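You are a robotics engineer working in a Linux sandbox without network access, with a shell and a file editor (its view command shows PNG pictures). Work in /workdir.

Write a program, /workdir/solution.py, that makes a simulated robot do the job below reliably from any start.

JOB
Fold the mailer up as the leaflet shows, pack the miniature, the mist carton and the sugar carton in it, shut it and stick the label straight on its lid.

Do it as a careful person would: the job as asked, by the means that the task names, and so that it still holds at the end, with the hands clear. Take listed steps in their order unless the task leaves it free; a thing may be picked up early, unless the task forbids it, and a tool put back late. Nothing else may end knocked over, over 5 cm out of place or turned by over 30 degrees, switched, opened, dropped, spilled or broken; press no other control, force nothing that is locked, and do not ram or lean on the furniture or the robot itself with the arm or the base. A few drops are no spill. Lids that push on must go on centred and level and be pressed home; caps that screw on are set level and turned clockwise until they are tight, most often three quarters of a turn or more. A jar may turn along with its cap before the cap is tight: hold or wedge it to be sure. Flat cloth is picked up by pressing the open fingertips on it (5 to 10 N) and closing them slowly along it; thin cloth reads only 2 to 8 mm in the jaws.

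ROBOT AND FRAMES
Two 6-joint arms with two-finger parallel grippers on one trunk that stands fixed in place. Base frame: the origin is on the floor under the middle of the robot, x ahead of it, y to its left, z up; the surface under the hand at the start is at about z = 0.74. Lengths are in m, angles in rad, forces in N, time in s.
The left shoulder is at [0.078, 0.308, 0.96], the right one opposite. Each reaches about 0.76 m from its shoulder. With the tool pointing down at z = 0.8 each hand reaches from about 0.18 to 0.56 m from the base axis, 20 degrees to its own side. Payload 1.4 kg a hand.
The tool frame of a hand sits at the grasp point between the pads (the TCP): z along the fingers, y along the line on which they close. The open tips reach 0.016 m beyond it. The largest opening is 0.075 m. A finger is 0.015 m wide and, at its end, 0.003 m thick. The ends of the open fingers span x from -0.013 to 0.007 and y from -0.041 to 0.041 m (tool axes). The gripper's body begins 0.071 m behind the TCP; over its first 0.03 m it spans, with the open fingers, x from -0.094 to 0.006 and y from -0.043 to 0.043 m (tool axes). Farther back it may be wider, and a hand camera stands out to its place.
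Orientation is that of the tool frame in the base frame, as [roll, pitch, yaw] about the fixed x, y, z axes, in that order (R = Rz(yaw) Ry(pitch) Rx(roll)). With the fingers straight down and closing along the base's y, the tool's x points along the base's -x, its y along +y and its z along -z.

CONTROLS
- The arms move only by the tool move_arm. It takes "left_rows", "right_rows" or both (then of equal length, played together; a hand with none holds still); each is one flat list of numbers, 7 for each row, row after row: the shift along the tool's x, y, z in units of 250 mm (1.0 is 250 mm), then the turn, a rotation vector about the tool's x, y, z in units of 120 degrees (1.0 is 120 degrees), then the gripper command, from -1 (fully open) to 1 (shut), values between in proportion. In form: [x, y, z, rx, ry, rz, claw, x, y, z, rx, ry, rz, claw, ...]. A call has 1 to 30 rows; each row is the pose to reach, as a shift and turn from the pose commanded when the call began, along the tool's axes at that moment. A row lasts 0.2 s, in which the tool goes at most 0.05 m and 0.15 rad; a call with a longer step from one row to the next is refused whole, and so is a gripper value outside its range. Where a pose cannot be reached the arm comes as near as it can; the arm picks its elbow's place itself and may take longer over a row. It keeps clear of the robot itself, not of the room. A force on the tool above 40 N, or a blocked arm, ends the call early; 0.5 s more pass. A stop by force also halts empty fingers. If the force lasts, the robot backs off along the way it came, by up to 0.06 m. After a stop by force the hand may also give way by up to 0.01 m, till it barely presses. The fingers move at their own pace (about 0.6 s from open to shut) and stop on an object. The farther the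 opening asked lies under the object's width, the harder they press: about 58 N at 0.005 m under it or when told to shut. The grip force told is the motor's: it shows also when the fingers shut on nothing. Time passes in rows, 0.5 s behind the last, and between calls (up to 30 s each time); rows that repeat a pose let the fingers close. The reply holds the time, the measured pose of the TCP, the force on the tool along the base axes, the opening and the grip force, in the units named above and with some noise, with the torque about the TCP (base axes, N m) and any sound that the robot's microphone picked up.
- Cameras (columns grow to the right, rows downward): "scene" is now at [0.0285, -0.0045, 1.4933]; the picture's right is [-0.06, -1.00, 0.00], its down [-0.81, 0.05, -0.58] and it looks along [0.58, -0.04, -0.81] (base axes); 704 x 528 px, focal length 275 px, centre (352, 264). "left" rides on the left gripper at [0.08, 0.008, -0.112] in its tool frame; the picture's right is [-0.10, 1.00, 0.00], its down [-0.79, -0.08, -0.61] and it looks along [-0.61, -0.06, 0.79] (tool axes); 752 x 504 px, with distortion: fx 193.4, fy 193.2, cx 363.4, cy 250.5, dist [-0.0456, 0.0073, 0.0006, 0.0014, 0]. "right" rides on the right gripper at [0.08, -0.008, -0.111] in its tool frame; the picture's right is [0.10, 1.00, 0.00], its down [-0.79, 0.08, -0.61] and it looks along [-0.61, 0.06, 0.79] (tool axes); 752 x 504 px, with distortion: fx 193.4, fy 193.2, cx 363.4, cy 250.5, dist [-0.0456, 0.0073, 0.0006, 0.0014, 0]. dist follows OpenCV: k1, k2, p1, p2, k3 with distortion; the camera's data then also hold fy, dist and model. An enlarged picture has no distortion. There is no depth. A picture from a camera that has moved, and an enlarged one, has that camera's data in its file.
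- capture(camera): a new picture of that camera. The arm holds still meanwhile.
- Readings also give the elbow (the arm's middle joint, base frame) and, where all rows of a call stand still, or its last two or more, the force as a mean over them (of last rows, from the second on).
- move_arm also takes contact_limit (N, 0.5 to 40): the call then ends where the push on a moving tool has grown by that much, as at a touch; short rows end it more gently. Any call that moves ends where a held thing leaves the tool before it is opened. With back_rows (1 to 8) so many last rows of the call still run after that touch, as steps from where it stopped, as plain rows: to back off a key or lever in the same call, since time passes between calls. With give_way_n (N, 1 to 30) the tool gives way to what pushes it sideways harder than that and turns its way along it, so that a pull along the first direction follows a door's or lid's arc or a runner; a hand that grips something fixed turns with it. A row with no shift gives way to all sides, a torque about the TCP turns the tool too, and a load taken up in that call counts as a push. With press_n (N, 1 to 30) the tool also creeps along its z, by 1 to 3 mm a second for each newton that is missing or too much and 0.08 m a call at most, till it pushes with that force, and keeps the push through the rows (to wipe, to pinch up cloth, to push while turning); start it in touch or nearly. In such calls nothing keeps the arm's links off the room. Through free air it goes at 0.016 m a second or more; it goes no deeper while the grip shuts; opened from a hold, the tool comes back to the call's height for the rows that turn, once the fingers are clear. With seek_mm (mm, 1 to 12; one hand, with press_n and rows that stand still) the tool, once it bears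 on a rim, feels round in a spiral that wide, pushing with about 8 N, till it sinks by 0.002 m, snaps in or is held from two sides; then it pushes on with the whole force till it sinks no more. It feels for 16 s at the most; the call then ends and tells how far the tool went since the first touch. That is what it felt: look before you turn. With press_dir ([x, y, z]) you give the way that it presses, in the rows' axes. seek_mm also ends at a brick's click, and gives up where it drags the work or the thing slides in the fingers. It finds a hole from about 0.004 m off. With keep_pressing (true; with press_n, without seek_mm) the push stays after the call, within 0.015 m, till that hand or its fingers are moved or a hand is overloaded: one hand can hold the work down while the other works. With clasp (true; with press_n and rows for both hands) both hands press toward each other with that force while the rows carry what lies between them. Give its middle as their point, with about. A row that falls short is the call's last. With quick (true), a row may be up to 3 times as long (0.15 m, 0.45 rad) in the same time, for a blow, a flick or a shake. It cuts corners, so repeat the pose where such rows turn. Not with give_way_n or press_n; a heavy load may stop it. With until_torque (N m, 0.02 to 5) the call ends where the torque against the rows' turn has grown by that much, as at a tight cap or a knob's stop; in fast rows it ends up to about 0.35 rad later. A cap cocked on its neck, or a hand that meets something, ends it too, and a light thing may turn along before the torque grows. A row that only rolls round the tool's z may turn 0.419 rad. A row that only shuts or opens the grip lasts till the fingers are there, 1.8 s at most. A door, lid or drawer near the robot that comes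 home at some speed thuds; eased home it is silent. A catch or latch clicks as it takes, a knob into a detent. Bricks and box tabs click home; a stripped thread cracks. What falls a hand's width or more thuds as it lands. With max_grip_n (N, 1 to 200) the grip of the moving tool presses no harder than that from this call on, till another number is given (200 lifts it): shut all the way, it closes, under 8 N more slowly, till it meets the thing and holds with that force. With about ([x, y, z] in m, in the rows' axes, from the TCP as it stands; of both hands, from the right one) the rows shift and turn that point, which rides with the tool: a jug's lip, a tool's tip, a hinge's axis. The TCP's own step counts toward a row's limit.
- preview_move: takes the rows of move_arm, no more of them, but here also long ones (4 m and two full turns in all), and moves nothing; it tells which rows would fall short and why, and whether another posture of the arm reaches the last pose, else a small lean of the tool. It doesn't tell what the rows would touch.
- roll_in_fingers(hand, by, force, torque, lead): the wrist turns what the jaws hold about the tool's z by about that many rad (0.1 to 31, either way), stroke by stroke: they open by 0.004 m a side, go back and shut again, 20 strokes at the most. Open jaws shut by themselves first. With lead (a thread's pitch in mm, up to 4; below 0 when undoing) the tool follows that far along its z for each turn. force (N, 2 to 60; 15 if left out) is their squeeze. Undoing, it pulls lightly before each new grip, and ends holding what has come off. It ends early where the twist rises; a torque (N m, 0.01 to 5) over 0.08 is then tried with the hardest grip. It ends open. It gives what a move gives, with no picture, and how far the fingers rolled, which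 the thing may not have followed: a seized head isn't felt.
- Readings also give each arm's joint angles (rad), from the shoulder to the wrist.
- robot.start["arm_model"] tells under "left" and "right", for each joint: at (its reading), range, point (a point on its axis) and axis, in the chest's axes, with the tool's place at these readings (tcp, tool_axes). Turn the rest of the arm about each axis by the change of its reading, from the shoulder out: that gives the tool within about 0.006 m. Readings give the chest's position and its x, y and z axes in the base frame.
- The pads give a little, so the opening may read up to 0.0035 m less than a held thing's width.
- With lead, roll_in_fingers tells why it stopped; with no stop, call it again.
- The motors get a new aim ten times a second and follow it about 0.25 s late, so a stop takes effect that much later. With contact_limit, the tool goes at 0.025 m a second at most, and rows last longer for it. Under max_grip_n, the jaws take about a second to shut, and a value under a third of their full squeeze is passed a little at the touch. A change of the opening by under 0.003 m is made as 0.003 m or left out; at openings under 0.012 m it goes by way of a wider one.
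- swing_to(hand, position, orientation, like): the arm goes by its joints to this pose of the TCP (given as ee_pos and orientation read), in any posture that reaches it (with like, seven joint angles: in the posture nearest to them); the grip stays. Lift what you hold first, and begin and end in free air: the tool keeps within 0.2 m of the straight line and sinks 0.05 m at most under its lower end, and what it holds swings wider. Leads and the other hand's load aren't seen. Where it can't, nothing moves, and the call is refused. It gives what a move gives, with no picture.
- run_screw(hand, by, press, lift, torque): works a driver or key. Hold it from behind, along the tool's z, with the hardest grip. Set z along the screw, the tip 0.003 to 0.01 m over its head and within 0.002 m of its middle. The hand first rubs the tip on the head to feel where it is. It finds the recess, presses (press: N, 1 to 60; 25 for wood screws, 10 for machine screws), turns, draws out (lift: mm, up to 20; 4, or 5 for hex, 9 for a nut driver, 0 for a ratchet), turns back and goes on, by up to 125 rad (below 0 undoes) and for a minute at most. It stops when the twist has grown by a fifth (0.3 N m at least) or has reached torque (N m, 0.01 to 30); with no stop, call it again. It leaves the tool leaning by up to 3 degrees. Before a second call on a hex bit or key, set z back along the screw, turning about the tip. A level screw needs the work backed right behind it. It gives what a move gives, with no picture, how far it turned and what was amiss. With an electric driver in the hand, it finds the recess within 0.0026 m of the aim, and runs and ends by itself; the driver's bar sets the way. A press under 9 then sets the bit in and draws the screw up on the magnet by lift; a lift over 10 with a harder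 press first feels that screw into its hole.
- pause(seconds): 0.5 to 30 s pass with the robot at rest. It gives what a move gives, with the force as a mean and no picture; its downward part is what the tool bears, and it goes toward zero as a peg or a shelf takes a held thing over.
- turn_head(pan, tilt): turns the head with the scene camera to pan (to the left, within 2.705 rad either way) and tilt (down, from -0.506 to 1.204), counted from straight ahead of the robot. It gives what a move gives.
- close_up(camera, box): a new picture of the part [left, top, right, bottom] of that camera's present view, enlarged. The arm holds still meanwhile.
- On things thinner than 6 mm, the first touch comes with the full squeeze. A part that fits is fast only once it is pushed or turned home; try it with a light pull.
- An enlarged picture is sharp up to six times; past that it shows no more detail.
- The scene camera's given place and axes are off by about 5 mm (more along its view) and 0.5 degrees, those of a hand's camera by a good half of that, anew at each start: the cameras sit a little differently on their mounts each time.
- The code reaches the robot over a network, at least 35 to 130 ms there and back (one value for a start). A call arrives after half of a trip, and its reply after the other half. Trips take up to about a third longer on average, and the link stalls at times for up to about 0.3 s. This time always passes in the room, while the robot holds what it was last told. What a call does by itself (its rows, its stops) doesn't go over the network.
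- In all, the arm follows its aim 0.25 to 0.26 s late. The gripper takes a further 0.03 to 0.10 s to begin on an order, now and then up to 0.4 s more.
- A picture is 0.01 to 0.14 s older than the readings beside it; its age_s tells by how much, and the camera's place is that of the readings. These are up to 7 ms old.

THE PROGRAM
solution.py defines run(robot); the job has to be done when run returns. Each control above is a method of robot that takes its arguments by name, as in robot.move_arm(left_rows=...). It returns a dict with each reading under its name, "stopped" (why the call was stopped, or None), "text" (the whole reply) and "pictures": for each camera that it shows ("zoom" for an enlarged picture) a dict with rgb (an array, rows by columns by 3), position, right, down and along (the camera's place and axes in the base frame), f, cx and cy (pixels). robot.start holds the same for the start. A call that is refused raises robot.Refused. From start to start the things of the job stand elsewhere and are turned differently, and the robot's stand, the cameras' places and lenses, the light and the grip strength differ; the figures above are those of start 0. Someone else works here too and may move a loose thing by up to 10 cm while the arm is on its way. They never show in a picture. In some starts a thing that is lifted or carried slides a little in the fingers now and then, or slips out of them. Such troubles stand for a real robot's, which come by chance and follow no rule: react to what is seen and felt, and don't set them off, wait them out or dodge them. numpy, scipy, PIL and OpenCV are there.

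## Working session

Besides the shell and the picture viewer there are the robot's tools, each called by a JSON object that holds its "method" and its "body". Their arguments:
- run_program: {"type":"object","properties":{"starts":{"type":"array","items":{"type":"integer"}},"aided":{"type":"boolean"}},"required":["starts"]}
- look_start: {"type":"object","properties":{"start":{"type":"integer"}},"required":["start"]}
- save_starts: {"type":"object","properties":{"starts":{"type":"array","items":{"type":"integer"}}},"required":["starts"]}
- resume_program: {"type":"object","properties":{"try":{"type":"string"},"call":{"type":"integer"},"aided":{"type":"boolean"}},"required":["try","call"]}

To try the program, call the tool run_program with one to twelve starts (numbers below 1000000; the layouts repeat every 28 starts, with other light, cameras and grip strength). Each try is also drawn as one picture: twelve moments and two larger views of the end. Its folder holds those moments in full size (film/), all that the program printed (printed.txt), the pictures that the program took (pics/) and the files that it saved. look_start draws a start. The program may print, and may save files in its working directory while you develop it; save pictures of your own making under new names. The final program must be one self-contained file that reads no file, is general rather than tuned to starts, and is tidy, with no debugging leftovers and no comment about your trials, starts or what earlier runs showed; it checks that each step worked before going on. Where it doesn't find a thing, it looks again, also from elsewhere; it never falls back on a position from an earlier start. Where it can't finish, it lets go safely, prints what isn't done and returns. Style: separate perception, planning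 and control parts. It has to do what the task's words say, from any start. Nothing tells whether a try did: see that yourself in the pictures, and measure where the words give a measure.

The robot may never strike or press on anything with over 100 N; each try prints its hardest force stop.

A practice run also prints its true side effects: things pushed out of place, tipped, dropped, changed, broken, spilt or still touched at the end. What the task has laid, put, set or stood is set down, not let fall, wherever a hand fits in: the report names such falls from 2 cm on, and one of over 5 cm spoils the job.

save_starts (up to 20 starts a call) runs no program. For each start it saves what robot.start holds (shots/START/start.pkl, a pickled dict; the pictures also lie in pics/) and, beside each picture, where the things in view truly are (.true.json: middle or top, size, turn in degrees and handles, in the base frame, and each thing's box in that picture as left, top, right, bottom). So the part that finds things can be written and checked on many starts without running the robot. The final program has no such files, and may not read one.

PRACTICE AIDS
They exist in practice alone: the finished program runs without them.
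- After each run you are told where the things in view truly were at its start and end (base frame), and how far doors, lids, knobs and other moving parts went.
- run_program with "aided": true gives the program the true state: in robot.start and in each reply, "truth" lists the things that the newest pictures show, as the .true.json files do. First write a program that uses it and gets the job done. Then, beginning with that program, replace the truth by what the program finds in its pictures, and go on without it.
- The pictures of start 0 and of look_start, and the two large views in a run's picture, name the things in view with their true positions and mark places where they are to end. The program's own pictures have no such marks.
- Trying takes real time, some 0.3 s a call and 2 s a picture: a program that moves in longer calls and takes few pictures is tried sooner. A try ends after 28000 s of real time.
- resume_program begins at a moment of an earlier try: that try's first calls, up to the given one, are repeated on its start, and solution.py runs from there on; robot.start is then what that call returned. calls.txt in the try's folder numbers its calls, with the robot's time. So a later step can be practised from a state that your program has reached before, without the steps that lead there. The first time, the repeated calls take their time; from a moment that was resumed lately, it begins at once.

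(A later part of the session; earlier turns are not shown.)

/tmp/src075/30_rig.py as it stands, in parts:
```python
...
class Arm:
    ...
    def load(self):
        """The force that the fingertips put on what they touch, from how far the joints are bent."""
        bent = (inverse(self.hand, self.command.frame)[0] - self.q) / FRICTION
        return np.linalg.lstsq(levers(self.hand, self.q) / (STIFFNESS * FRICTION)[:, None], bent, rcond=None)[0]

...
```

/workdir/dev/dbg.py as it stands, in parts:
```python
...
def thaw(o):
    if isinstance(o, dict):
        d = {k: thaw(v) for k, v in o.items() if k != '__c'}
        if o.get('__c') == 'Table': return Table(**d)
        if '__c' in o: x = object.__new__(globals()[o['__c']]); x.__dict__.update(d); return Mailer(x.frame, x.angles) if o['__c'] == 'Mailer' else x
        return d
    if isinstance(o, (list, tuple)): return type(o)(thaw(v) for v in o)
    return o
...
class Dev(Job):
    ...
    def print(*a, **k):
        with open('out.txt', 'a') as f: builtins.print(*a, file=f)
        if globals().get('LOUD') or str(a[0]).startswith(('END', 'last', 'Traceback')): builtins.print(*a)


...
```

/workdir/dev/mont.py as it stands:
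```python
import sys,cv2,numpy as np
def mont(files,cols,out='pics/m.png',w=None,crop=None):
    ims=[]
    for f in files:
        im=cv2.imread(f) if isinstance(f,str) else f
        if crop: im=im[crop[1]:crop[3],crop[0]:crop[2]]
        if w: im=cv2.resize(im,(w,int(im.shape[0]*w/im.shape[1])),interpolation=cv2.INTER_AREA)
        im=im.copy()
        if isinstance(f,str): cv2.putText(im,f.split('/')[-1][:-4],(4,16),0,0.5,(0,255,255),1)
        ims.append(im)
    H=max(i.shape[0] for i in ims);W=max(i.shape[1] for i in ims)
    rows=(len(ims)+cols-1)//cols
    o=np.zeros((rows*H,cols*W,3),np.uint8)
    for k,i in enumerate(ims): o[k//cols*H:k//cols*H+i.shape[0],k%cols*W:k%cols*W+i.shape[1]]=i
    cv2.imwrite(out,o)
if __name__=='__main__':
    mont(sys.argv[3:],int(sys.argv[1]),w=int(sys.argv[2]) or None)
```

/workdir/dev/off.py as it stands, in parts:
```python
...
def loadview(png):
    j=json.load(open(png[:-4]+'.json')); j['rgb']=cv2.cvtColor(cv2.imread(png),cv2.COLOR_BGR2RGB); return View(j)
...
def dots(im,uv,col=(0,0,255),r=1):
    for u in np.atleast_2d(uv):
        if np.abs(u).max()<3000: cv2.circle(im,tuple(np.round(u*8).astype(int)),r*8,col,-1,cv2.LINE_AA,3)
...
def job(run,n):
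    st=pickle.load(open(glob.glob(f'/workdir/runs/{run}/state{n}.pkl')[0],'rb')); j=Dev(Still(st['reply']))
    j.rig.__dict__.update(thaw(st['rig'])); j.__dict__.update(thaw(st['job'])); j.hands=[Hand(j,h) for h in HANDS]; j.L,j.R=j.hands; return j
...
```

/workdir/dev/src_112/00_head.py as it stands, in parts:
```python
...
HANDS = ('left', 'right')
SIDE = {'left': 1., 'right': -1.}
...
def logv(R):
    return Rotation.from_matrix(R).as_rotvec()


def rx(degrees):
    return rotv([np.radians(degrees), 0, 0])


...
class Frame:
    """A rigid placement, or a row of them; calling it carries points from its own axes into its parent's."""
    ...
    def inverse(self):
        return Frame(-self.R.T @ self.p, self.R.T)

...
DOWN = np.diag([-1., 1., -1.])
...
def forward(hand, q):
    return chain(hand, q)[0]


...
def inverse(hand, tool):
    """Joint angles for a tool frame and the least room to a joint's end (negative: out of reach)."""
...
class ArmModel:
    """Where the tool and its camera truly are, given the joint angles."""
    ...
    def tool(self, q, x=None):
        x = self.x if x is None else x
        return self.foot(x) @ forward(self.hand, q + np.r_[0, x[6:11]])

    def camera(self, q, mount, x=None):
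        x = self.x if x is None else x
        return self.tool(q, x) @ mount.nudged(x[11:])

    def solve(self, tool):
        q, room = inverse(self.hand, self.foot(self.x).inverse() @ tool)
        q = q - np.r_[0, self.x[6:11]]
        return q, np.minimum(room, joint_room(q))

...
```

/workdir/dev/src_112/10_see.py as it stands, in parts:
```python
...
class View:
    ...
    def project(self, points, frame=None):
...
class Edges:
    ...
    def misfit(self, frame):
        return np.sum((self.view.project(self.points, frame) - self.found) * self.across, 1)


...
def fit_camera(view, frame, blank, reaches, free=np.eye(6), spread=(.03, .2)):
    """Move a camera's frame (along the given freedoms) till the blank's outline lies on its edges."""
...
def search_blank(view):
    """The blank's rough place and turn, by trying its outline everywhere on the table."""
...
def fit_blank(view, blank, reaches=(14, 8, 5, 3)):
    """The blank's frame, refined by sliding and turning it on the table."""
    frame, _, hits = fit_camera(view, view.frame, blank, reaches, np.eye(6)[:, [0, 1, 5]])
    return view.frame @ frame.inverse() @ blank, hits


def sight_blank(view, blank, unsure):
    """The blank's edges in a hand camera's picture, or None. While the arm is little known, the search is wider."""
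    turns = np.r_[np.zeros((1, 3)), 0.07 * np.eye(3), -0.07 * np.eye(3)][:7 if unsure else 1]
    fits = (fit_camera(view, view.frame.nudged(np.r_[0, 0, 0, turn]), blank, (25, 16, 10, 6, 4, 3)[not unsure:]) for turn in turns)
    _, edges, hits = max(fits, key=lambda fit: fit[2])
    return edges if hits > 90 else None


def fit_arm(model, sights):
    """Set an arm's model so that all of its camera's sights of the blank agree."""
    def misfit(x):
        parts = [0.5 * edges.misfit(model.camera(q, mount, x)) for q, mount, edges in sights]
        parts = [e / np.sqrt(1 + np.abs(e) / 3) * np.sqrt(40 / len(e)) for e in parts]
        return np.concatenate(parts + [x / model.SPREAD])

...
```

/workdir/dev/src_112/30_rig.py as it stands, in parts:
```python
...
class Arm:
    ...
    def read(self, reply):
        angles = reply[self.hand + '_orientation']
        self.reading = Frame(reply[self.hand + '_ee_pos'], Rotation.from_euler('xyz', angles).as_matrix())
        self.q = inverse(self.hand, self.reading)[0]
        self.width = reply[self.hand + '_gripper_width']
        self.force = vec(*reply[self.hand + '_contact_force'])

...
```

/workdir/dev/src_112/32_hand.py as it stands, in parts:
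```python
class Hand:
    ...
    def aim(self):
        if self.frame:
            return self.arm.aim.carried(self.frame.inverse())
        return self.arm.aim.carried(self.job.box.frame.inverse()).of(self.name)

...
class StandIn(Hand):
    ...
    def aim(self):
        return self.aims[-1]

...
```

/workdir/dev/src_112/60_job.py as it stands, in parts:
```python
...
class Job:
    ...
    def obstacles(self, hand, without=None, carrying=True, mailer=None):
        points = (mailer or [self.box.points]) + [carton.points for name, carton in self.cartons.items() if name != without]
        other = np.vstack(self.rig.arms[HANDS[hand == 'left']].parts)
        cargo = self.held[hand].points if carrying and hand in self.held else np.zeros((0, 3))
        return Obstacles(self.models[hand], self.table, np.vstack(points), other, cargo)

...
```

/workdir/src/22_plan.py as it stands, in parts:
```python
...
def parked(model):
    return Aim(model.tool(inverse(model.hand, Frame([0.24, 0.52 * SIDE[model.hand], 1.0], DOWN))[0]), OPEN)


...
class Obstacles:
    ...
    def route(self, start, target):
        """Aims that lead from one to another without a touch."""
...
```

```bash
cd /workdir && ls runs/116_start536 runs/116_start536/pics | head -40; cut -c1-150 runs/116_start536/calls.txt | head -40; grep -n "^def joint_room" -B3 -A4 src/00_head.py; grep -n "RANGE\|LIMITS" src/00_head.py | head; grep -n "def refit" -A22 src/30_rig.py; grep -n "def route" -A32 src/22_plan.py; cat dev/off.py
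```

```text
runs/116_start536:
calls.txt
film
film.png
log0000.pkl
out.txt
pics
printed.txt
solution.py
state36.pkl

runs/116_start536/pics:
000_left.json
000_left.png
000_right.json
000_right.png
000_scene.json
000_scene.png
004_scene.json
004_scene.png
005_zoom.json
005_zoom.png
006_zoom.json
006_zoom.png
007_zoom.json
007_zoom.png
008_zoom.json
008_zoom.png
009_zoom.json
009_zoom.png
013_left.json
013_left.png
016_left.json
016_left.png
020_left.json
020_left.png
023_left.json
023_left.png
027_left.json
027_left.png
1 0.1 s preview_move
2 3.2 s move_arm
3 4.3 s turn_head
4 4.4 s capture
5 4.8 s close_up
6 5.0 s close_up
7 5.1 s close_up
8 5.3 s close_up
9 5.4 s close_up
10 5.6 s preview_move
11 9.6 s move_arm
12 9.7 s capture
13 10.0 s preview_move
14 13.3 s move_arm
15 13.4 s capture
16 13.7 s preview_move
17 16.7 s move_arm
18 16.7 s capture
19 16.9 s preview_move
20 21.0 s move_arm
21 21.1 s capture
22 21.2 s preview_move
23 24.0 s move_arm
24 24.0 s capture
25 24.2 s preview_move
26 27.6 s move_arm
27 27.6 s capture
28 27.8 s preview_move
29 30.7 s move_arm
30 30.8 s capture
31 31.0 s preview_move
32 33.9 s move_arm
33 33.9 s capture
34 34.1 s preview_move
35 39.5 s move_arm
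36 39.5 s capture
168-    return chain(hand, q)[0]
169-
170-
171:def joint_room(q):
172-    return np.minimum(q - Q_LO, Q_HI - q).min(-1)
173-
174-
175-def inverse(hand, tool):
55:    def refit(self, sights):
56-        fit_arm(self.model, sights)
57-        self.aim = Aim(self.model.tool(self.goal), self.aim.width)
58-
59-    def shift(self, height):
60-        self.model.x = self.model.x + height * np.eye(len(self.model.x))[2]
61-        self.aim = self.aim.shifted(height * UP)
62-
63-    def advance(self, aim):
64-        """Carry the plan on to an aim; gives what the motors have to be told for it."""
65-        goal, _ = self.model.solve(aim.frame)
66-        joints = chain(self.hand, goal)[1]
67-        friction = FRICTION + vec(0, 0.019, 0, 0, 0, 0) * (np.linalg.norm(joints[4] - joints[0]) - 0.35)
68-        limit = np.maximum(friction, np.abs(self.lead) - np.abs(goal - self.goal))
69-        self.lead = np.clip(self.lead + 3 * (goal - self.goal), -limit, limit)
70-        self.lash = np.clip(self.lash + (goal - self.goal), -BACKLASH, BACKLASH)
71-        self.goal, self.aim = goal, aim
72-        give = levers(self.hand, goal) @ aim.push / STIFFNESS
73-        for share in np.linspace(1, 0, 21):
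74-            told = forward(self.hand, np.clip(goal + self.lead + self.lash + share * give, Q_LO + 0.01, Q_HI - 0.01))
75-            room = body_room(self.model, told, aim.width) - 0.003
76-            if room > 0:
77-                break
204:    def route(self, start, target):
205-        """Aims that lead from one to another without a touch."""
206-        ends = [(aim.tips, self.clearance(aim)) for aim in (start, target)]
207-
208-        def spare(aim):
209-            return self.clearance(aim) - min(0.022, *(room + 0.25 * np.linalg.norm(aim.tips - tips) - 0.004 for tips, room in ends))
210-
211-        best = (-0.014, None)
212-        detours = [[]] + [[Aim(Frame([x, y * SIDE[self.model.hand], z], DOWN), start.width)]
213-                          for x, y, z in ((0.3, 0.3, 0.93), (0.27, 0.2, 0.97), (0.24, 0.5, 0.97))]
214-        for detour, height, upright in product(detours, (0, 0.05, 0.09, 0.13, 0.18, 0.24), (True, False)):
215-            out, into = (self.raised(aim, UP if upright else -aim.frame.R[:, 2], height) for aim in (start, target))
216-            stops = [out[-1], *detour, into[-1]]
217-            path = out[1:] + sum(map(self.swing, stops, stops[1:]), []) + into[-2::-1]
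218-            worst = 0.
219-            for aim in path:
220-                worst = min(worst, spare(aim))
221-                if worst <= best[0]:
222-                    break
223-            if worst == 0:
224-                return path
225-            best = max(best, (worst, path), key=lambda pair: pair[0])
226-        if best[1] is None:
227-            if globals().get('WHY'): WHY(self, start, target)  # DEV
228-            raise Trouble(f'the {self.model.hand} hand finds no free way')
229-        return best[1]
230-
231-
232-def jaw_room(size):
233-    return min(75., 1000 * size[1] + 24)
234-
235-
236-def choose_grasp(obstacles, carton, leans=(0, 10, 20, 30, 38)):
import sys,os,glob,json,time
for f in sorted(glob.glob('/workdir/src/*.py'))+['/workdir/dev/dbg.py']: exec(compile(open(f).read(),f,'exec'))
sys.path.insert(0,'/workdir/dev')
from mont import mont
def lastrun(): return sorted(glob.glob('/workdir/runs/*'))[-1]
def bgr(v): return cv2.cvtColor(v.rgb,cv2.COLOR_RGB2BGR)
def loadview(png):
    j=json.load(open(png[:-4]+'.json')); j['rgb']=cv2.cvtColor(cv2.imread(png),cv2.COLOR_BGR2RGB); return View(j)
def truth(i):
    T={}
    for c in ['scene','right','left']:
        for t in json.load(open(f'/workdir/shots/{i}/pics/000_{c}.true.json'))['things']: T[t['name']]=t
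    return T
def dots(im,uv,col=(0,0,255),r=1):
    for u in np.atleast_2d(uv):
        if np.abs(u).max()<3000: cv2.circle(im,tuple(np.round(u*8).astype(int)),r*8,col,-1,cv2.LINE_AA,3)
def survey(s):
    D=pickle.load(open(f'/workdir/runs/062_start{s}/survey.pkl','rb')); D['v']={k:View(p) for k,p in D['pics'].items()}
    E=Frame(*D['eye'])
    for k,v in D['v'].items():
        if v.dist is None: v.frame=E@v.frame
    D['B']=Frame(*D['blank']); return D
SV=(0,4,6,11,13,15,16)
def unpack_view(d): return View({**d,'rgb':cv2.imdecode(np.frombuffer(d['png'],np.uint8),1)})
def log(run): return pickle.load(open(glob.glob(f'/workdir/runs/{run}*/log.pkl')[0],'rb'))
class Still:
    Refused=Exception
    def __init__(s,start): s.start=start
def job(run,n):
    st=pickle.load(open(glob.glob(f'/workdir/runs/{run}/state{n}.pkl')[0],'rb')); j=Dev(Still(st['reply']))
    j.rig.__dict__.update(thaw(st['rig'])); j.__dict__.update(thaw(st['job'])); j.hands=[Hand(j,h) for h in HANDS]; j.L,j.R=j.hands; return j
def log(run): return [e for f in sorted(glob.glob(f'/workdir/runs/{run}/log*.pkl')) for e in pickle.load(open(f,'rb'))]
```

```bash
cd /workdir && grep -n "Q_LO\b.*=\|Q_HI\b.*=" src/00_head.py | head -3; sed -n '/^class Obstacles/,/def route/p' src/22_plan.py; sed -n '/^def cut/,/^class /p' src/30_rig.py; cat > /tmp/a.py <<'E'
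exec(open('dev/off.py').read())
np.set_printoptions(precision=3,suppress=True,linewidth=150)
j=job('116_start536',36)
a=j.rig.arms['left']; print(a.model.x); print(a.goal,a.q, a.model.solve(a.aim.frame))
r=parked(a.model); print(r.frame.p, a.model.solve(r.frame))
for p in j.obstacles('left').route(a.aim.eased,r): print(p.frame.p,*a.model.solve(p.frame))
E
python3 /tmp/a.py
```

```text
132:Q_LO = vec(-2.583, -1.536, 0.035, -1.536, 0.035, -2.059)
133:Q_HI = vec(3.019, 2.059, 3.054, 1.536, 3.107, 2.059)
class Obstacles:
    """What one arm, with what it carries, has to keep clear of."""

    def __init__(self, model, table, points, other_arm, cargo=np.zeros((0, 3))):
        self.model, self.table, self.cargo = model, table, cargo
        self.things, self.other_arm = cKDTree(points), cKDTree(other_arm)

    def clearance(self, aim):
        q, room = self.model.solve(aim.frame)
        body = np.vstack([*self.model.parts(q, aim.width)[1:], aim.frame(self.cargo)])
        return min(self.things.query(body, distance_upper_bound=0.03)[0].min() - 0.002, self.table.clearance(body).min(),
                   self.other_arm.query(body, distance_upper_bound=0.06)[0].min() - 0.02, body[:, 2].min() - TABLE,
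                   body_room(self.model, forward(self.model.hand, q), aim.width) + 0.005, 20 * room)

    def headroom(self, aim):
        """How far all but the fingertips stay from the things on the straight way down to an aim."""
        body = np.vstack(self.model.parts(self.model.solve(aim.frame)[0], aim.width)[1:])
        body = body[body[:, 2] > TABLE + 0.045]
        return min(self.things.query(body + up * UP, distance_upper_bound=0.03)[0].min() for up in np.arange(0, 0.16, 0.02))

    def raised(self, aim, way, height):
        """The straight way out of an aim till the fingertips are that high, as far as the arm reaches."""
        line = [aim]
        for distance in steps(0, max(0., TABLE + height - aim.tips[2]) / max(way[2], 0.5), 0.025):
            if self.model.solve(aim.shifted(distance * way).frame)[1] < 0.04:
                break
            line.append(aim.shifted(distance * way))
        return line

    def swing(self, first, last):
        """The way between two aims on which the joints turn evenly."""
        a, b = (self.model.solve(aim.frame)[0] for aim in (first, last))
        return [Aim(self.model.tool(a + s * (b - a)), first.width + s * (last.width - first.width))
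                for s in steps(0, 1, 0.085 / max(np.abs(b - a).max(), 0.085))]

    def route(self, start, target):
def cut(here, plans, shift, turn, jaw):
    """Cut the hands' lists of aims into steps of limited size; the k-th aims of both are reached together."""
    paths = {hand: [] for hand in plans}
    for k in range(max(map(len, plans.values()))):
        there = {hand: plan[k] if k < len(plan) and plan[k] else here[hand] for hand, plan in plans.items()}
        count = 1
        for hand in plans:
            step = here[hand].frame.inverse() @ there[hand].frame
            count = max(count, np.linalg.norm(step.p) / shift, np.linalg.norm(logv(step.R)) / turn,
                        abs(there[hand].width - here[hand].width) / jaw,
                        np.linalg.norm(there[hand].push - here[hand].push) / 2.5)
        count = int(np.ceil(count - 1e-6))
        for hand in plans:
            paths[hand] += [here[hand].toward(there[hand], (i + 1) / count) for i in range(count)]
        here = there
    return paths


class Rig:
[ 0.024 -0.    -0.01  -0.004 -0.019  0.002  0.04  -0.04   0.133  0.002  0.03  -0.003 -0.002 -0.002  0.005 -0.005  0.001]
[0.646 0.341 1.927 0.756 1.558 2.01 ] [0.642 0.342 1.924 0.762 1.553 2.011] (array([0.646, 0.341, 1.927, 0.756, 1.558, 2.01 ]), np.float64(0.018876116111545826))
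[0.247 0.504 0.997] (array([-0.776,  0.162,  1.57 ,  1.41 ,  1.571, -0.776]), np.float64(-0.007235309634067599))
[0.356 0.063 0.854] [0.603 0.336 1.916 0.776 1.558 1.926] 0.10331221009752656
[0.362 0.076 0.858] [0.56  0.33  1.905 0.796 1.559 1.841] 0.1877483040835073
[0.367 0.089 0.863] [0.516 0.325 1.894 0.816 1.559 1.757] 0.2721843980694876
[0.372 0.103 0.867] [0.473 0.319 1.883 0.835 1.559 1.672] 0.35662049205546853
[0.376 0.117 0.872] [0.43  0.314 1.873 0.855 1.56  1.588] 0.44105658604144926
[0.379 0.131 0.876] [0.387 0.308 1.862 0.875 1.56  1.503] 0.52549268002743
[0.382 0.146 0.881] [0.344 0.303 1.851 0.895 1.561 1.419] 0.5077412637615497
[0.384 0.161 0.885] [0.301 0.298 1.84  0.915 1.561 1.335] 0.48793447247710375
[0.386 0.176 0.89 ] [0.258 0.292 1.829 0.934 1.561 1.25 ] 0.4681276811926578
[0.386 0.191 0.894] [0.215 0.287 1.819 0.954 1.562 1.166] 0.4483208899082112
[0.387 0.207 0.899] [0.172 0.281 1.808 0.974 1.562 1.081] 0.4285140986237619
[0.386 0.222 0.904] [0.129 0.276 1.797 0.994 1.563 0.997] 0.4087073073393164
[0.385 0.238 0.908] [0.085 0.27  1.786 1.014 1.563 0.912] 0.3889005160548691
[0.383 0.253 0.913] [0.042 0.265 1.775 1.033 1.563 0.828] 0.3690937247704231
[0.381 0.269 0.917] [-0.001  0.26   1.765  1.053  1.564  0.743] 0.34928693348597606
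[0.378 0.284 0.922] [-0.044  0.254  1.754  1.073  1.564  0.659] 0.32948014220152855
[0.374 0.3   0.927] [-0.087  0.249  1.743  1.093  1.565  0.575] 0.30967335091708303
[0.37  0.315 0.931] [-0.13   0.243  1.732  1.113  1.565  0.49 ] 0.2898665596326353
[0.365 0.33  0.936] [-0.173  0.238  1.721  1.132  1.565  0.406] 0.2700597683481871
[0.36  0.345 0.941] [-0.216  0.232  1.71   1.152  1.566  0.321] 0.2502529770637423
[0.354 0.359 0.945] [-0.259  0.227  1.7    1.172  1.566  0.237] 0.23044618577929454
[0.347 0.374 0.95 ] [-0.302  0.222  1.689  1.192  1.566  0.152] 0.21063939449484792
[0.34  0.388 0.954] [-0.345  0.216  1.678  1.212  1.567  0.068] 0.1908326032104004
[0.333 0.401 0.959] [-0.389  0.211  1.667  1.232  1.567 -0.016] 0.17102581192595379
[0.325 0.415 0.963] [-0.432  0.205  1.656  1.251  1.568 -0.101] 0.15121902064150827
[0.316 0.428 0.968] [-0.475  0.2    1.646  1.271  1.568 -0.185] 0.1314122293570612
[0.307 0.44  0.972] [-0.518  0.194  1.635  1.291  1.568 -0.27 ] 0.11160543807261325
[0.298 0.452 0.976] [-0.561  0.189  1.624  1.311  1.569 -0.354] 0.09179864678816751
[0.288 0.464 0.981] [-0.604  0.184  1.613  1.331  1.569 -0.439] 0.07199185550372156
[0.279 0.475 0.985] [-0.647  0.178  1.602  1.35   1.57  -0.523] 0.05218506421927405
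[0.268 0.485 0.989] [-0.69   0.173  1.592  1.37   1.57  -0.608] 0.032378272934827645
[0.258 0.495 0.993] [-0.733  0.167  1.581  1.39   1.57  -0.692] 0.012571481650380578
[0.247 0.504 0.997] [-0.776  0.162  1.57   1.41   1.571 -0.776] -0.007235309634067599
```

```bash
cd /workdir && sed -n '/^def fit_arm/,/^def \|^class /p' src/*.py; sed -n '/^def sight_blank/,/^def \|^class /p' src/*.py; cat > /tmp/a.py <<'E'
exec(open('dev/off.py').read())
np.set_printoptions(precision=3,suppress=True,linewidth=170)
X=[]
for d in sorted(glob.glob('runs/1[01]*_start*')):
    fs=sorted(glob.glob(d+'/state*.pkl'),key=lambda f:int(f.split('state')[-1][:-4]))
    if not fs: continue
    try: st=pickle.load(open(fs[0],'rb')); A=thaw(st['rig'])['arms']
    except Exception as e: continue
    for h in HANDS: X.append((d,h,A[h].model.x))
M=np.array([x for _,_,x in X]); print(len(M)); print(M.mean(0)); print(M.std(0)); print(np.abs(M).max(0))
for i in np.argsort(-np.abs(M[:,8]))[:8]: print(X[i][0],X[i][1],X[i][2][:11])
E
python3 /tmp/a.py; ls runs/116_start536/pics | tail -12
```

```text
def fit_arm(model, sights):
    """Set an arm's model so that all of its camera's sights of the blank agree."""
    def misfit(x):
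        parts = [0.5 * edges.misfit(model.camera(q, mount, x)) for q, mount, edges in sights]
        parts = [e / np.sqrt(1 + np.abs(e) / 3) * np.sqrt(40 / len(e)) for e in parts]
        return np.concatenate(parts + [x / model.SPREAD])

    model.x = least_squares(misfit, model.x, x_scale=model.SPREAD, xtol=1e-4, ftol=1e-4).x


def table_tint(view):
def sight_blank(view, blank, unsure):
    """The blank's edges in a hand camera's picture, or None. While the arm is little known, the search is wider."""
    turns = np.r_[np.zeros((1, 3)), 0.07 * np.eye(3), -0.07 * np.eye(3)][:7 if unsure else 1]
    fits = (fit_camera(view, view.frame.nudged(np.r_[0, 0, 0, turn]), blank, (25, 16, 10, 6, 4, 3)[not unsure:]) for turn in turns)
    _, edges, hits = max(fits, key=lambda fit: fit[2])
    return edges if hits > 90 else None


def fit_arm(model, sights):
108
[ 0.002 -0.    -0.002  0.    -0.018  0.     0.013  0.002  0.009 -0.     0.01   0.     0.    -0.001 -0.    -0.002 -0.   ]
[0.011 0.005 0.002 0.005 0.008 0.008 0.008 0.007 0.041 0.024 0.04  0.002 0.002 0.002 0.003 0.003 0.001]
[0.033 0.014 0.01  0.01  0.039 0.029 0.04  0.04  0.133 0.066 0.091 0.006 0.004 0.007 0.007 0.007 0.002]
runs/116_start536 left [ 0.024 -0.    -0.01  -0.004 -0.019  0.002  0.04  -0.04   0.133  0.002  0.03 ]
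runs/116_start540 left [-0.033 -0.002  0.003  0.003 -0.006  0.001  0.    -0.001 -0.112  0.065  0.09 ]
runs/109_start428 left [-0.024 -0.002  0.002  0.001 -0.004 -0.021  0.003 -0.008 -0.103  0.066  0.091]
runs/109_start312 left [ 0.021 -0.005 -0.004  0.003 -0.009  0.     0.005  0.004  0.102  0.007  0.019]
runs/101_start312 left [ 0.021 -0.006 -0.004  0.003 -0.007  0.002  0.002  0.006  0.101  0.008  0.017]
runs/100_start312 left [ 0.021 -0.006 -0.004  0.003 -0.007  0.002  0.002  0.006  0.101  0.008  0.017]
runs/110_start312 left [ 0.022 -0.006 -0.003  0.003 -0.006  0.     0.003  0.007  0.1    0.007  0.019]
runs/111_start447 left [-0.02   0.002  0.003  0.002 -0.011 -0.01   0.011 -0.012 -0.085  0.034 -0.047]
023_left.json
023_left.png
027_left.json
027_left.png
030_left.json
030_left.png
034_left.json
034_left.png
037_left.json
037_left.png
041_left.json
041_left.png
```

```bash
cd /workdir && cat dev/sv.py | head -30; sed -n '/def hand_view/,/^    def /p' src/30_rig.py; sed -n '/^def fit_camera/,/^def sight_blank/p' src/*.py; sed -n '/^class Edges/,/^def /p' src/*.py; grep -n "def note" -A10 dev/dbg.py | cut -c1-200; grep -n "def pack_view" -A4 dev/dbg.py | cut -c1-250; sed -n '/^class View/,/def project/p' src/*.py
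```

```text
def run(robot):
    j = Dev(robot); j.main(lambda: None)
    def hand_view(self, hand):
        """A picture from a hand's camera, and that camera's mount on the tool."""
        arm = self.arms[hand]
        view = View(self.robot.capture(camera=hand)['pictures'][hand])
        mount = arm.reading.inverse() @ view.frame
        view.frame = arm.model.camera(arm.true_q, mount)
        return view, mount
def fit_camera(view, frame, blank, reaches, free=np.eye(6), spread=(.03, .2)):
    """Move a camera's frame (along the given freedoms) till the blank's outline lies on its edges."""
    x = np.zeros(free.shape[1])
    weight = 1 / np.repeat(spread, 3)
    for reach in reaches:
        edges = blank_edges(view, frame.nudged(free @ x), blank, reach)
        x = least_squares(lambda v: np.r_[edges.misfit(frame.nudged(free @ v)), weight * (free @ v)], x,
                          loss='cauchy', f_scale=max(0.7, reach / 5), x_scale=0.01, xtol=1e-4, ftol=1e-4).x
    frame = frame.nudged(free @ x)
    return frame, edges, int(np.sum(np.abs(edges.misfit(frame)) < 1.2))


def search_blank(view):
    """The blank's rough place and turn, by trying its outline everywhere on the table."""
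    cell = 0.005
    xs, ys = np.arange(-0.15, 1.0, cell), np.arange(-0.7, 0.7, cell)
    plane = Frame([0, 0, TABLE + CARD])
    brown, seen = view.rectified(view.brown, plane, xs, ys)
    light, _ = view.rectified(view.light, plane, xs, ys)
    brown = cv2.GaussianBlur(brown, (0, 0), 1.2)
    slopes = np.dstack(np.gradient(brown)[::-1])
    slopes /= np.linalg.norm(slopes, axis=2, keepdims=True) + 0.01
    slopes *= cv2.erode((seen & (light > 55)).astype(np.uint8), np.ones((3, 3)))[..., None]
    points, normals = along_outline(OUTLINE, 0.004)
    half, best = 60, (-np.inf, None)
    for yaw in range(0, 360, 3):
        template = np.zeros((2 * half + 1, 2 * half + 1, 2), np.float32)
        cells = np.round(points @ rz(yaw).T / cell).astype(int) + half
        np.add.at(template, (cells[:, 1], cells[:, 0]), -(normals @ rz(yaw).T)[:, :2])
        _, score, _, (i, j) = cv2.minMaxLoc(cv2.matchTemplate(slopes.astype(np.float32), template, cv2.TM_CCORR))
        if score > best[0]:
            best = (score, Frame([xs[i + half], ys[j + half], TABLE], rz(yaw)))
    return best[1], best[0] / len(points)


def fit_blank(view, blank, reaches=(14, 8, 5, 3)):
    """The blank's frame, refined by sliding and turning it on the table."""
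    frame, _, hits = fit_camera(view, view.frame, blank, reaches, np.eye(6)[:, [0, 1, 5]])
    return view.frame @ frame.inverse() @ blank, hits


def sight_blank(view, blank, unsure):
class Edges:
    """Places in a picture where the card ends, searched for across the expected outline."""

    def __init__(self, view, frame, points, normals, reach):
        pixels = view.project(points, frame)
        tangent = view.project(points + 1e-4 * np.cross([0, 0, 1], normals), frame) - pixels
        across = tangent[:, ::-1] * [1, -1] / np.maximum(np.linalg.norm(tangent, axis=1), 1e-9)[:, None]
        across *= np.sign(np.sum(across * (view.project(points + 1e-4 * normals, frame) - pixels), 1))[:, None]
        steps = np.arange(-reach - 2, reach + 2.1, 0.5)
        probes = pixels[:, None] + steps[None, :, None] * across[:, None]
        brown, light = view.sample(view.brown, probes), view.sample(view.light, probes)
        drop = sum(brown[:, k:k - 8] - brown[:, 8 - k:len(steps) - k] for k in range(3)) / 3
        drop[(light[:, :-8] < 50) | (light[:, 8:] < 60)] = 0
        ahead = (points - frame.p) @ frame.R[:, 2] > 0.35 * np.linalg.norm(points - frame.p, axis=1)
        self.keep = ahead & view.shows(pixels) & (drop.max(1) > 0.05)
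        self.view, self.points, self.across = view, points[self.keep], across[self.keep]
        self.found = (pixels + steps[4:-4][drop.argmax(1)][:, None] * across)[self.keep]

    def misfit(self, frame):
        return np.sum((self.view.project(self.points, frame) - self.found) * self.across, 1)


def blank_edges(view, frame, blank, reach):
82:    def note(s, tag, *hands):
83-        if tag is None: return
84-        if getattr(s, 'traced', ''): print('   lag/extra', s.traced); s.traced = ''
85-        if not hands: print(f'#{s.rig.robot.n}', tag)
86-        elif s.verbose: print(f' {s.rig.robot.n + 1}', tag, *(s.now(h) for h in hands), s.tell(*s.shot(tag)))
87-    def evidence(s, size):
88-        if size > 0.5: print(f' {s.rig.robot.n} SEARCH')
89-        s.ev = Job.evidence(s, size); return s.ev
90-    def observe(s, doubts=(), **expected):
91-        prior = s.box.folded(**expected); view = Job.observe(s, doubts, **expected); mis = s.ev.mismatch(s.box); del s.ev
92-        box, tilt, z = s.shot('observe', view, prior); t = s.tell(box, tilt, z) if box else ''; d = prior.frame.inverse() @ s.box.frame
41:def pack_view(v):
42-    return dict(png=cv2.imencode('.png', v.rgb)[1].tobytes(), position=v.frame.p, right=v.frame.R[:, 0], down=v.frame.R[:, 1], along=v.frame.R[:, 2], f=v.f[0], fy=v.f[1], cx=v.centre[0], cy=v.centre[1], dist=v.dist)
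43-
44-
45-class Dev(Job):
class View:
    """A picture and the frame (right, down, along) of the camera that took it."""

    def __init__(self, picture):
        self.rgb = np.ascontiguousarray(picture['rgb'])
        axes = np.array([picture['right'], picture['down'], picture['along']], float).T
        self.frame = Frame(picture['position'], Rotation.from_matrix(axes).as_matrix())
        self.f = vec(picture['f'], picture.get('fy', picture['f']))
        self.centre = vec(picture['cx'], picture['cy'])
        self.dist = picture.get('dist')
        self.size = vec(self.rgb.shape[1], self.rgb.shape[0])
        smooth = cv2.GaussianBlur(self.rgb.astype(np.float32), (0, 0), 0.8) + 4
        self.log = np.log(smooth)
        self.light, self.glaring = smooth.mean(2), smooth.max(2) > 250
        self.red, self.yellow = self.log[..., 0] - self.log[..., 1], self.log[..., 1] - self.log[..., 2]
        self.brown = self.red + 0.3 * self.yellow

    def balance(self, tint):
        """Count the colours from the table's."""
        self.red, self.yellow = self.red - tint[0], self.yellow - tint[1]

    def project(self, points, frame=None):
```

```bash
cd /workdir && cat > dev/cal.py <<'E'
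exec(open('/workdir/dev/off.py').read())
np.set_printoptions(precision=3,suppress=True,linewidth=190)
def mount_of(h):
    s=1 if h=='left' else -1
    R=np.array([[-0.10*s,1,0],[-0.79,-0.08*s,-0.61],[-0.61,-0.06*s,0.79]]).T
    return Frame([0.08,0.008*s,-0.1115],Rotation.from_matrix(R).as_matrix())
def load(d):
    fs=sorted(glob.glob(d+'/pics/*.png'),key=lambda f:int(os.path.basename(f).split('_')[0]))[3:]
    blank=fit_blank(loadview(fs[1]),search_blank(loadview(fs[0]))[0])[0]
    out={h:[] for h in HANDS}; stage=0
    for f in fs:
        c=f[:-4].split('_')[-1]
        if c=='left' and stage<=1: stage=1
        elif c=='right' and stage in(1,2): stage=2
        elif stage: break
        else: continue
        v=loadview(f); m=mount_of(c); out[c].append((inverse(c,v.frame@m.inverse())[0],m,v))
    return blank,out
def old(h,blank,shots):
    M=ArmModel(h); S=[]
    for q,m,v in shots:
        v.frame=M.camera(q,m); e=sight_blank(v,blank,len(S)<2)
        if e: S.append((q,m,e)); fit_arm(M,S)
    return M,S
def again(M,blank,shots):
    S=[]
    for q,m,v in shots:
        v.frame=M.camera(q,m); e=sight_blank(v,blank,False)
        if e: S.append((q,m,e))
    N=ArmModel(M.hand); N.x=M.x.copy(); fit_arm(N,S); return N,S
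def meds(M,S): return np.array([np.median(np.abs(e.misfit(M.camera(q,m)))) for q,m,e in S]).round(1)
def tipdiff(A,B):
    s=SIDE[A.hand]; D=[]
    for x,y,l in product((.33,.46),(0,.15),(0,40)):
        q=inverse(A.hand,Frame([x,s*y,.78],rx(-s*l)@DOWN))[0]; D.append(np.linalg.norm(A.tool(q).p-B.tool(q).p))
    return 1000*max(D)
if __name__=='__main__':
    for d in sys.argv[1:]:
        try: blank,out=load(d)
        except Exception as e: print(d,'ERR',e); continue
        for h in HANDS:
            if not out[h]: continue
            M,S=old(h,blank,out[h]); N,T=again(M,blank,out[h])
            print(d[5:],h[0],len(out[h]),f'{tipdiff(M,N):.1f}',meds(M,S),meds(N,T),M.x[6:9],N.x[6:9],flush=True)
E
time python3 dev/cal.py runs/116_start536 runs/116_start540 runs/116_start541
```

```text
116_start536 l 9 0.0 [1.4 0.8 1.3 0.5 0.9 1.2 2.2 0.9 0.7] [1.4 0.8 1.3 0.5 0.9 1.2 2.2 0.9 0.7] [ 0.044 -0.043  0.134] [ 0.044 -0.043  0.134]
116_start540 l 7 0.0 [0.6 0.5 0.4 0.4 0.6 0.3 0.5] [0.6 0.5 0.4 0.4 0.6 0.3 0.5] [ 0.006 -0.004 -0.113] [ 0.006 -0.004 -0.113]
116_start540 r 8 0.1 [0.3 0.4 0.4 0.4 0.6 0.6 0.8 0.4] [0.3 0.4 0.4 0.4 0.6 0.6 0.8 0.4] [ 0.016  0.01  -0.006] [ 0.016  0.01  -0.006]
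116_start541 l 7 0.1 [0.4 0.5 0.3 0.3 0.4 0.3 0.3] [0.4 0.5 0.3 0.4 0.4 0.4 0.4] [ 0.013 -0.002 -0.008] [ 0.013 -0.002 -0.008]
116_start541 r 9 0.0 [0.4 0.4 0.5 0.5 0.2 0.5 0.7 0.8 0.3] [0.4 0.4 0.5 0.5 0.2 0.5 0.7 0.8 0.3] [ 0.026 -0.001  0.031] [ 0.026 -0.001  0.03 ]
real	0m12.406s
user	0m15.869s
sys	0m0.329s
```

```bash
cd /workdir && cat > /tmp/a.py <<'E'
__name__='x'
exec(open('dev/cal.py').read())
blank,out=load('runs/116_start536'); print(blank.p,blank.yaw)
M,S=old('left',blank,out['left']); ims=[]
for (q,m,v),(_,_,e) in zip(out['left'],S):
    F=M.camera(q,m); G,e2,hits=fit_camera(v,F,blank,(6,4,3)); d=G@F.inverse()
    print(q,hits,np.median(np.abs(e2.misfit(G))).round(2),(1000*(G.p-F.p)).round(1),np.degrees(logv(d.R)).round(2))
    im=bgr(v); dots(im,v.project(e.points,F)); ims.append(cv2.resize(im,None,fx=.6,fy=.6,interpolation=cv2.INTER_AREA))
cv2.imwrite('pics/m.png',np.vstack([np.hstack(ims[i:i+3]) for i in (0,3,6)]))
E
python3 /tmp/a.py; cat runs/116_start536/pics/013_left.json | tr -d ' \n'; echo; cat runs/116_start541/pics/000_left.json | tr -d ' \n'
```

```text
[ 0.426 -0.053  0.74 ] -95.20351564176818
[0.596 0.802 1.021 1.31  1.555 0.601] 282 0.02 [-2.2  0.6 -1.4] [-0.21 -0.92  0.03]
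[0.514 0.614 1.472 0.892 1.402 1.717] 217 0.01 [-3.7  0.4 -2.2] [-0.13 -0.71 -0.45]
[0.228 0.479 1.905 0.273 0.935 0.739] 296 0.03 [-2.9 -4.1 -0.8] [ 0.58 -0.53 -0.25]
[ 0.466 -0.016  2.66  -0.473  1.232 -0.052] 327 0.02 [-0.1  0.8 -2.4] [-0.04 -0.48  0.25]
[0.913 0.337 1.886 0.402 1.916 0.835] 327 0.02 [ 3.3  4.8 -2.4] [-0.43 -0.09 -0.09]
[ 0.882  0.585  1.485  0.58   1.475 -0.316] 230 0.01 [ 1.2  0.6 -2.1] [-0.14 -0.48  0.05]
[ 0.927  1.159  0.45   1.367  1.629 -0.848] 231 0.09 [-6.2  3.6 -0.6] [-0.5   0.09  0.79]
[0.694 0.94  0.99  1.403 1.654 0.004] 153 0.08 [-1.7  1.1 -3.2] [-0.33 -0.85 -0.28]
[0.641 0.34  1.926 0.759 1.555 2.011] 162 0.02 [-2.8  2.1 -1. ] [-0.48 -0.35 -0.22]
{"position":[0.3186,0.0468,1.0117],"right":[0.0946,0.9954,-0.0169],"down":[0.7891,-0.0646,0.6109],"along":[0.607,-0.0711,-0.7915],"f":193.4,"cx":363.4,"cy":250.5,"fy":193.2,"dist":[-0.0456,0.0073,0.0006,0.0014,0],"model":"radial","age_s":0.09}
{"position":[0.2671,0.1971,1.0671],"right":[0.0993,0.995,0.0028],"down":[0.7832,-0.0799,0.6167],"along":[0.6139,-0.0591,-0.7873],"f":193.4,"cx":363.4,"cy":250.5,"fy":193.2,"dist":[-0.0456,0.0073,0.0006,0.0014,0],"model":"radial","age_s":0.046}
```

View /workdir/pics/m.png

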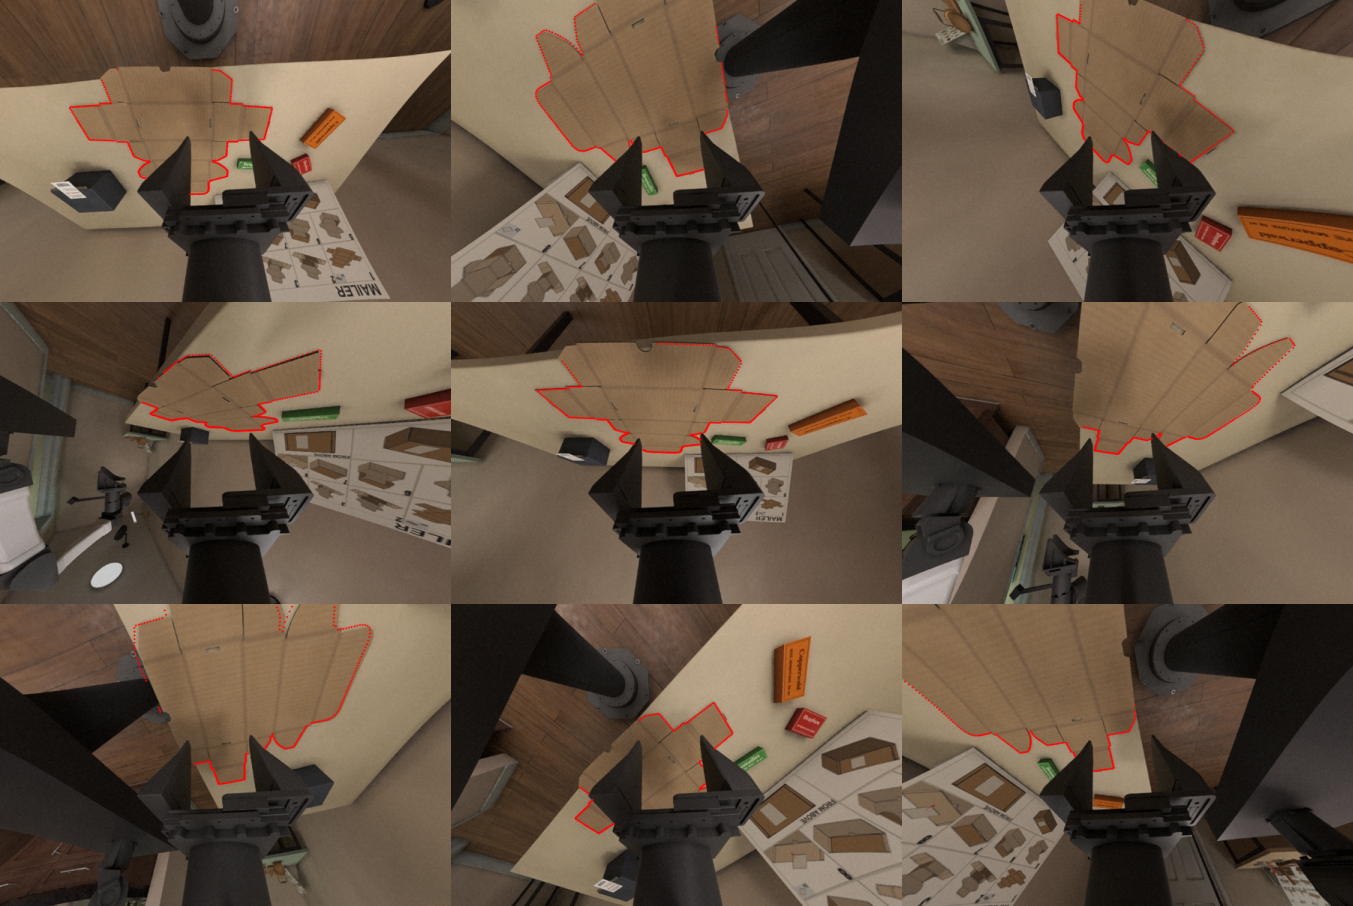

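```bash
cd /workdir && cat > /tmp/a.py <<'E'
__name__='x'
exec(open('dev/cal.py').read())
S0=ArmModel.SPREAD.copy()
for d in ('116_start536','116_start540','116_start541'):
    ArmModel.SPREAD=S0
    blank,out=load('runs/'+d); M,S=old('left',blank,out['left'])
    for k in (1,2,4,10):
        ArmModel.SPREAD=S0*np.r_[[k]*11,[1]*6]; N=ArmModel('left'); N.x=M.x.copy(); fit_arm(N,S); print(d,k,f'{tipdiff(M,N):.1f}',meds(N,S),N.x)
E
python3 /tmp/a.py
```

```text
116_start536 1 0.0 [1.4 0.8 1.3 0.5 0.9 1.2 2.2 0.9 0.7] [ 0.023 -0.001 -0.009 -0.008 -0.016  0.003  0.044 -0.043  0.134  0.006  0.028 -0.003 -0.002 -0.002  0.005 -0.007  0.001]
116_start536 2 2.6 [1.5 0.8 1.4 0.5 0.9 1.1 1.8 0.8 0.6] [ 0.022 -0.    -0.013 -0.014 -0.026  0.002  0.057 -0.055  0.143  0.006  0.029 -0.003 -0.002 -0.003  0.005 -0.007  0.001]
116_start536 4 3.6 [1.6 0.8 1.5 0.6 0.9 1.  1.7 0.7 0.7] [ 0.021  0.    -0.015 -0.017 -0.03   0.001  0.062 -0.06   0.147  0.006  0.029 -0.003 -0.001 -0.003  0.005 -0.007  0.001]
116_start536 10 3.9 [1.6 0.8 1.6 0.6 0.9 1.  1.7 0.7 0.7] [ 0.021  0.    -0.015 -0.018 -0.031  0.001  0.064 -0.061  0.148  0.005  0.029 -0.003 -0.001 -0.004  0.005 -0.007  0.001]
116_start540 1 0.0 [0.6 0.5 0.4 0.4 0.6 0.3 0.5] [-0.033 -0.001  0.004  0.001 -0.007 -0.003  0.006 -0.004 -0.113  0.068  0.093  0.004  0.002 -0.005 -0.    -0.001 -0.001]
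116_start540 2 1.2 [0.6 0.5 0.4 0.4 0.5 0.4 0.5] [-0.034 -0.002  0.006 -0.001 -0.007 -0.     0.009 -0.002 -0.118  0.069  0.092  0.004  0.002 -0.004  0.    -0.001 -0.001]
116_start540 4 1.6 [0.6 0.5 0.4 0.4 0.5 0.3 0.5] [-0.034 -0.002  0.006 -0.001 -0.006  0.     0.01  -0.001 -0.12   0.069  0.091  0.005  0.002 -0.004  0.    -0.001 -0.001]
116_start540 10 1.7 [0.6 0.5 0.4 0.4 0.5 0.3 0.5] [-0.035 -0.002  0.006 -0.001 -0.006  0.001  0.01  -0.    -0.121  0.069  0.091  0.005  0.001 -0.004  0.    -0.001 -0.001]
116_start541 1 0.0 [0.4 0.5 0.3 0.3 0.4 0.3 0.3] [-0.003  0.     0.001  0.002 -0.011 -0.001  0.013 -0.002 -0.008 -0.016  0.025 -0.     0.     0.002  0.002 -0.004 -0.   ]
116_start541 2 0.5 [0.4 0.5 0.4 0.3 0.5 0.3 0.4] [-0.003  0.     0.     0.001 -0.013 -0.001  0.017 -0.003 -0.008 -0.016  0.026 -0.     0.001  0.002  0.002 -0.004 -0.   ]
116_start541 4 0.7 [0.4 0.5 0.4 0.3 0.5 0.3 0.4] [-0.003  0.     0.    -0.    -0.014 -0.001  0.019 -0.004 -0.008 -0.016  0.026 -0.     0.001  0.002  0.002 -0.004 -0.   ]
116_start541 10 0.8 [0.4 0.5 0.4 0.3 0.5 0.3 0.4] [-0.003  0.     0.    -0.    -0.014 -0.001  0.019 -0.004 -0.008 -0.016  0.026 -0.     0.001  0.002  0.002 -0.004 -0.   ]
```

```bash
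cd /workdir && grep -n "^BACKLASH\|^FRICTION\|^STIFFNESS" src/*.py; cat > /tmp/a.py <<'E'
__name__='x'
exec(open('dev/cal.py').read())
for d in ('116_start536','116_start540','116_start541'):
    blank,out=load('runs/'+d); M,S=old('left',blank,out['left']); print(d)
    for q,m,v in out['left']:
        G,e2,hits=fit_camera(v,M.camera(q,m),blank,(6,4,3)); T=G@m.inverse(); R=forward('left',q)
        print(q.round(2),(1000*(inverse('left',T)[0]-q)).round(),(1000*(T.p-R.p)).round(1),(1000*logv(R.R.T@T.R)).round())
E
python3 /tmp/a.py
```

```text
src/00_head.py:139:STIFFNESS = vec(80., 80., 80., 10., 10., 10.)   # N m / rad
src/30_rig.py:7:FRICTION = vec(.0045, .012, .0095, .007, .0075, .006)   # how far each joint stays behind its command, rad
src/30_rig.py:8:BACKLASH = vec(.003, .0007, .0007, .0009, .0026, .002)
116_start536
[0.6  0.8  1.02 1.31 1.56 0.6 ] [ -25.  137. -221.  177.   17.    6.] [ 8.4 10.5 -2.6] [-66.  68. -32.]
[0.51 0.61 1.47 0.89 1.4  1.72] [ -29.  107. -144.  143.   17.   -7.] [  9.5  13.1 -12.9] [-96. -34. -38.]
[0.23 0.48 1.9  0.27 0.93 0.74] [  -5.  107. -151.  150.   13.   22.] [ 12.3   0.2 -11.1] [-68.  51. -88.]
[ 0.47 -0.02  2.66 -0.47  1.23 -0.05] [ -36.  120. -101.   90.  -19.    6.] [ 13.2   4.4 -21.1] [ -5.  96. -64.]
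[0.91 0.34 1.89 0.4  1.92 0.84] [-60.  82. -84.  85. -12. -35.] [ 18.6  16.7 -15. ] [-81.  54.  12.]
[ 0.88  0.59  1.49  0.58  1.48 -0.32] [ -36.   95. -123.  138.   -1.   -7.] [ 10.9  14.2 -14.8] [ 19. 105. -36.]
[ 0.93  1.16  0.45  1.37  1.63 -0.85] [ -27.  125. -210.  196.   -1.   17.] [-0.4 22.  -8.8] [ 82.  77. -37.]
[0.69 0.94 0.99 1.4  1.65 0.  ] [ -25.  143. -232.  182.   18.    3.] [8.5 9.6 0.1] [-13.  95. -19.]
[0.64 0.34 1.93 0.76 1.55 2.01] [ -47.   91. -101.  116.   15.  -21.] [ 11.   16.6 -10.8] [-88. -60. -27.]
116_start540
[0.67 0.62 1.34 1.18 1.55 0.66] [  62. -126.  158. -149.   80.  153.] [ -8.7 -12.9   5.3] [  22. -139.  -94.]
[0.51 0.64 1.51 1.02 1.36 1.65] [  58. -127.  161. -161.   80.  150.] [-4.9 -9.4  6.3] [126. -59. -70.]
[0.22 0.52 1.92 0.43 0.9  0.67] [  27. -142.  178. -168.   84.  122.] [-11.8  -0.7   7.1] [   6. -118.  -23.]
[ 0.45  0.05  2.62 -0.27  1.16 -0.14] [  58. -152.  130. -112.  113.  136.] [-12.5  -0.3  17.4] [ -78. -106.  -52.]
[0.89 0.4  1.85 0.61 1.86 0.75] [ 82. -87.  95. -96. 101. 168.] [-12.3 -16.2  13.2] [  31. -128. -124.]
[ 0.86  0.64  1.44  0.8   1.41 -0.4 ] [  58. -104.  138. -156.   93.  146.] [-11.4 -11.5  10.8] [-108.  -85.  -77.]
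[0.63 0.4  1.89 0.97 1.51 1.94] [  87. -100.   97. -115.   76.  176.] [ -3.  -14.7   6.4] [140. -23. -87.]
116_start541
[0.6  0.8  1.01 1.32 1.56 0.6 ] [  3. -22.  51. -42. -10.  27.] [-2.5 -2.8 -3.2] [ 15.  -5. -24.]
[0.49 0.7  1.35 1.02 1.43 1.7 ] [  4. -21.  52. -45.  -3.  24.] [-3.1 -1.  -3.6] [ 13.   5. -18.]
[0.21 0.57 1.77 0.42 0.96 0.73] [  7. -10.  21. -25.  -5.  32.] [-2.2 -4.   1.2] [ 11.  -1. -18.]
[ 0.42  0.1   2.55 -0.35  1.22 -0.09] [ 12.   4.  11. -31.   1.  33.] [-2.3 -5.2 -0.2] [  8. -12. -20.]
[0.85 0.41 1.8  0.51 1.91 0.78] [ -2.   0.  16. -24. -11.  18.] [-0.5 -1.6 -3.5] [ 12.   3. -22.]
[ 0.83  0.67  1.36  0.73  1.48 -0.36] [  7.  -4.  28. -33.  -9.  27.] [-4.7 -3.7 -4.7] [  8. -12. -20.]
[0.6  0.45 1.8  0.9  1.59 1.97] [  1.  -7.  24. -25. -13.  24.] [-1.7 -1.5 -2.5] [  2.  15. -23.]
```

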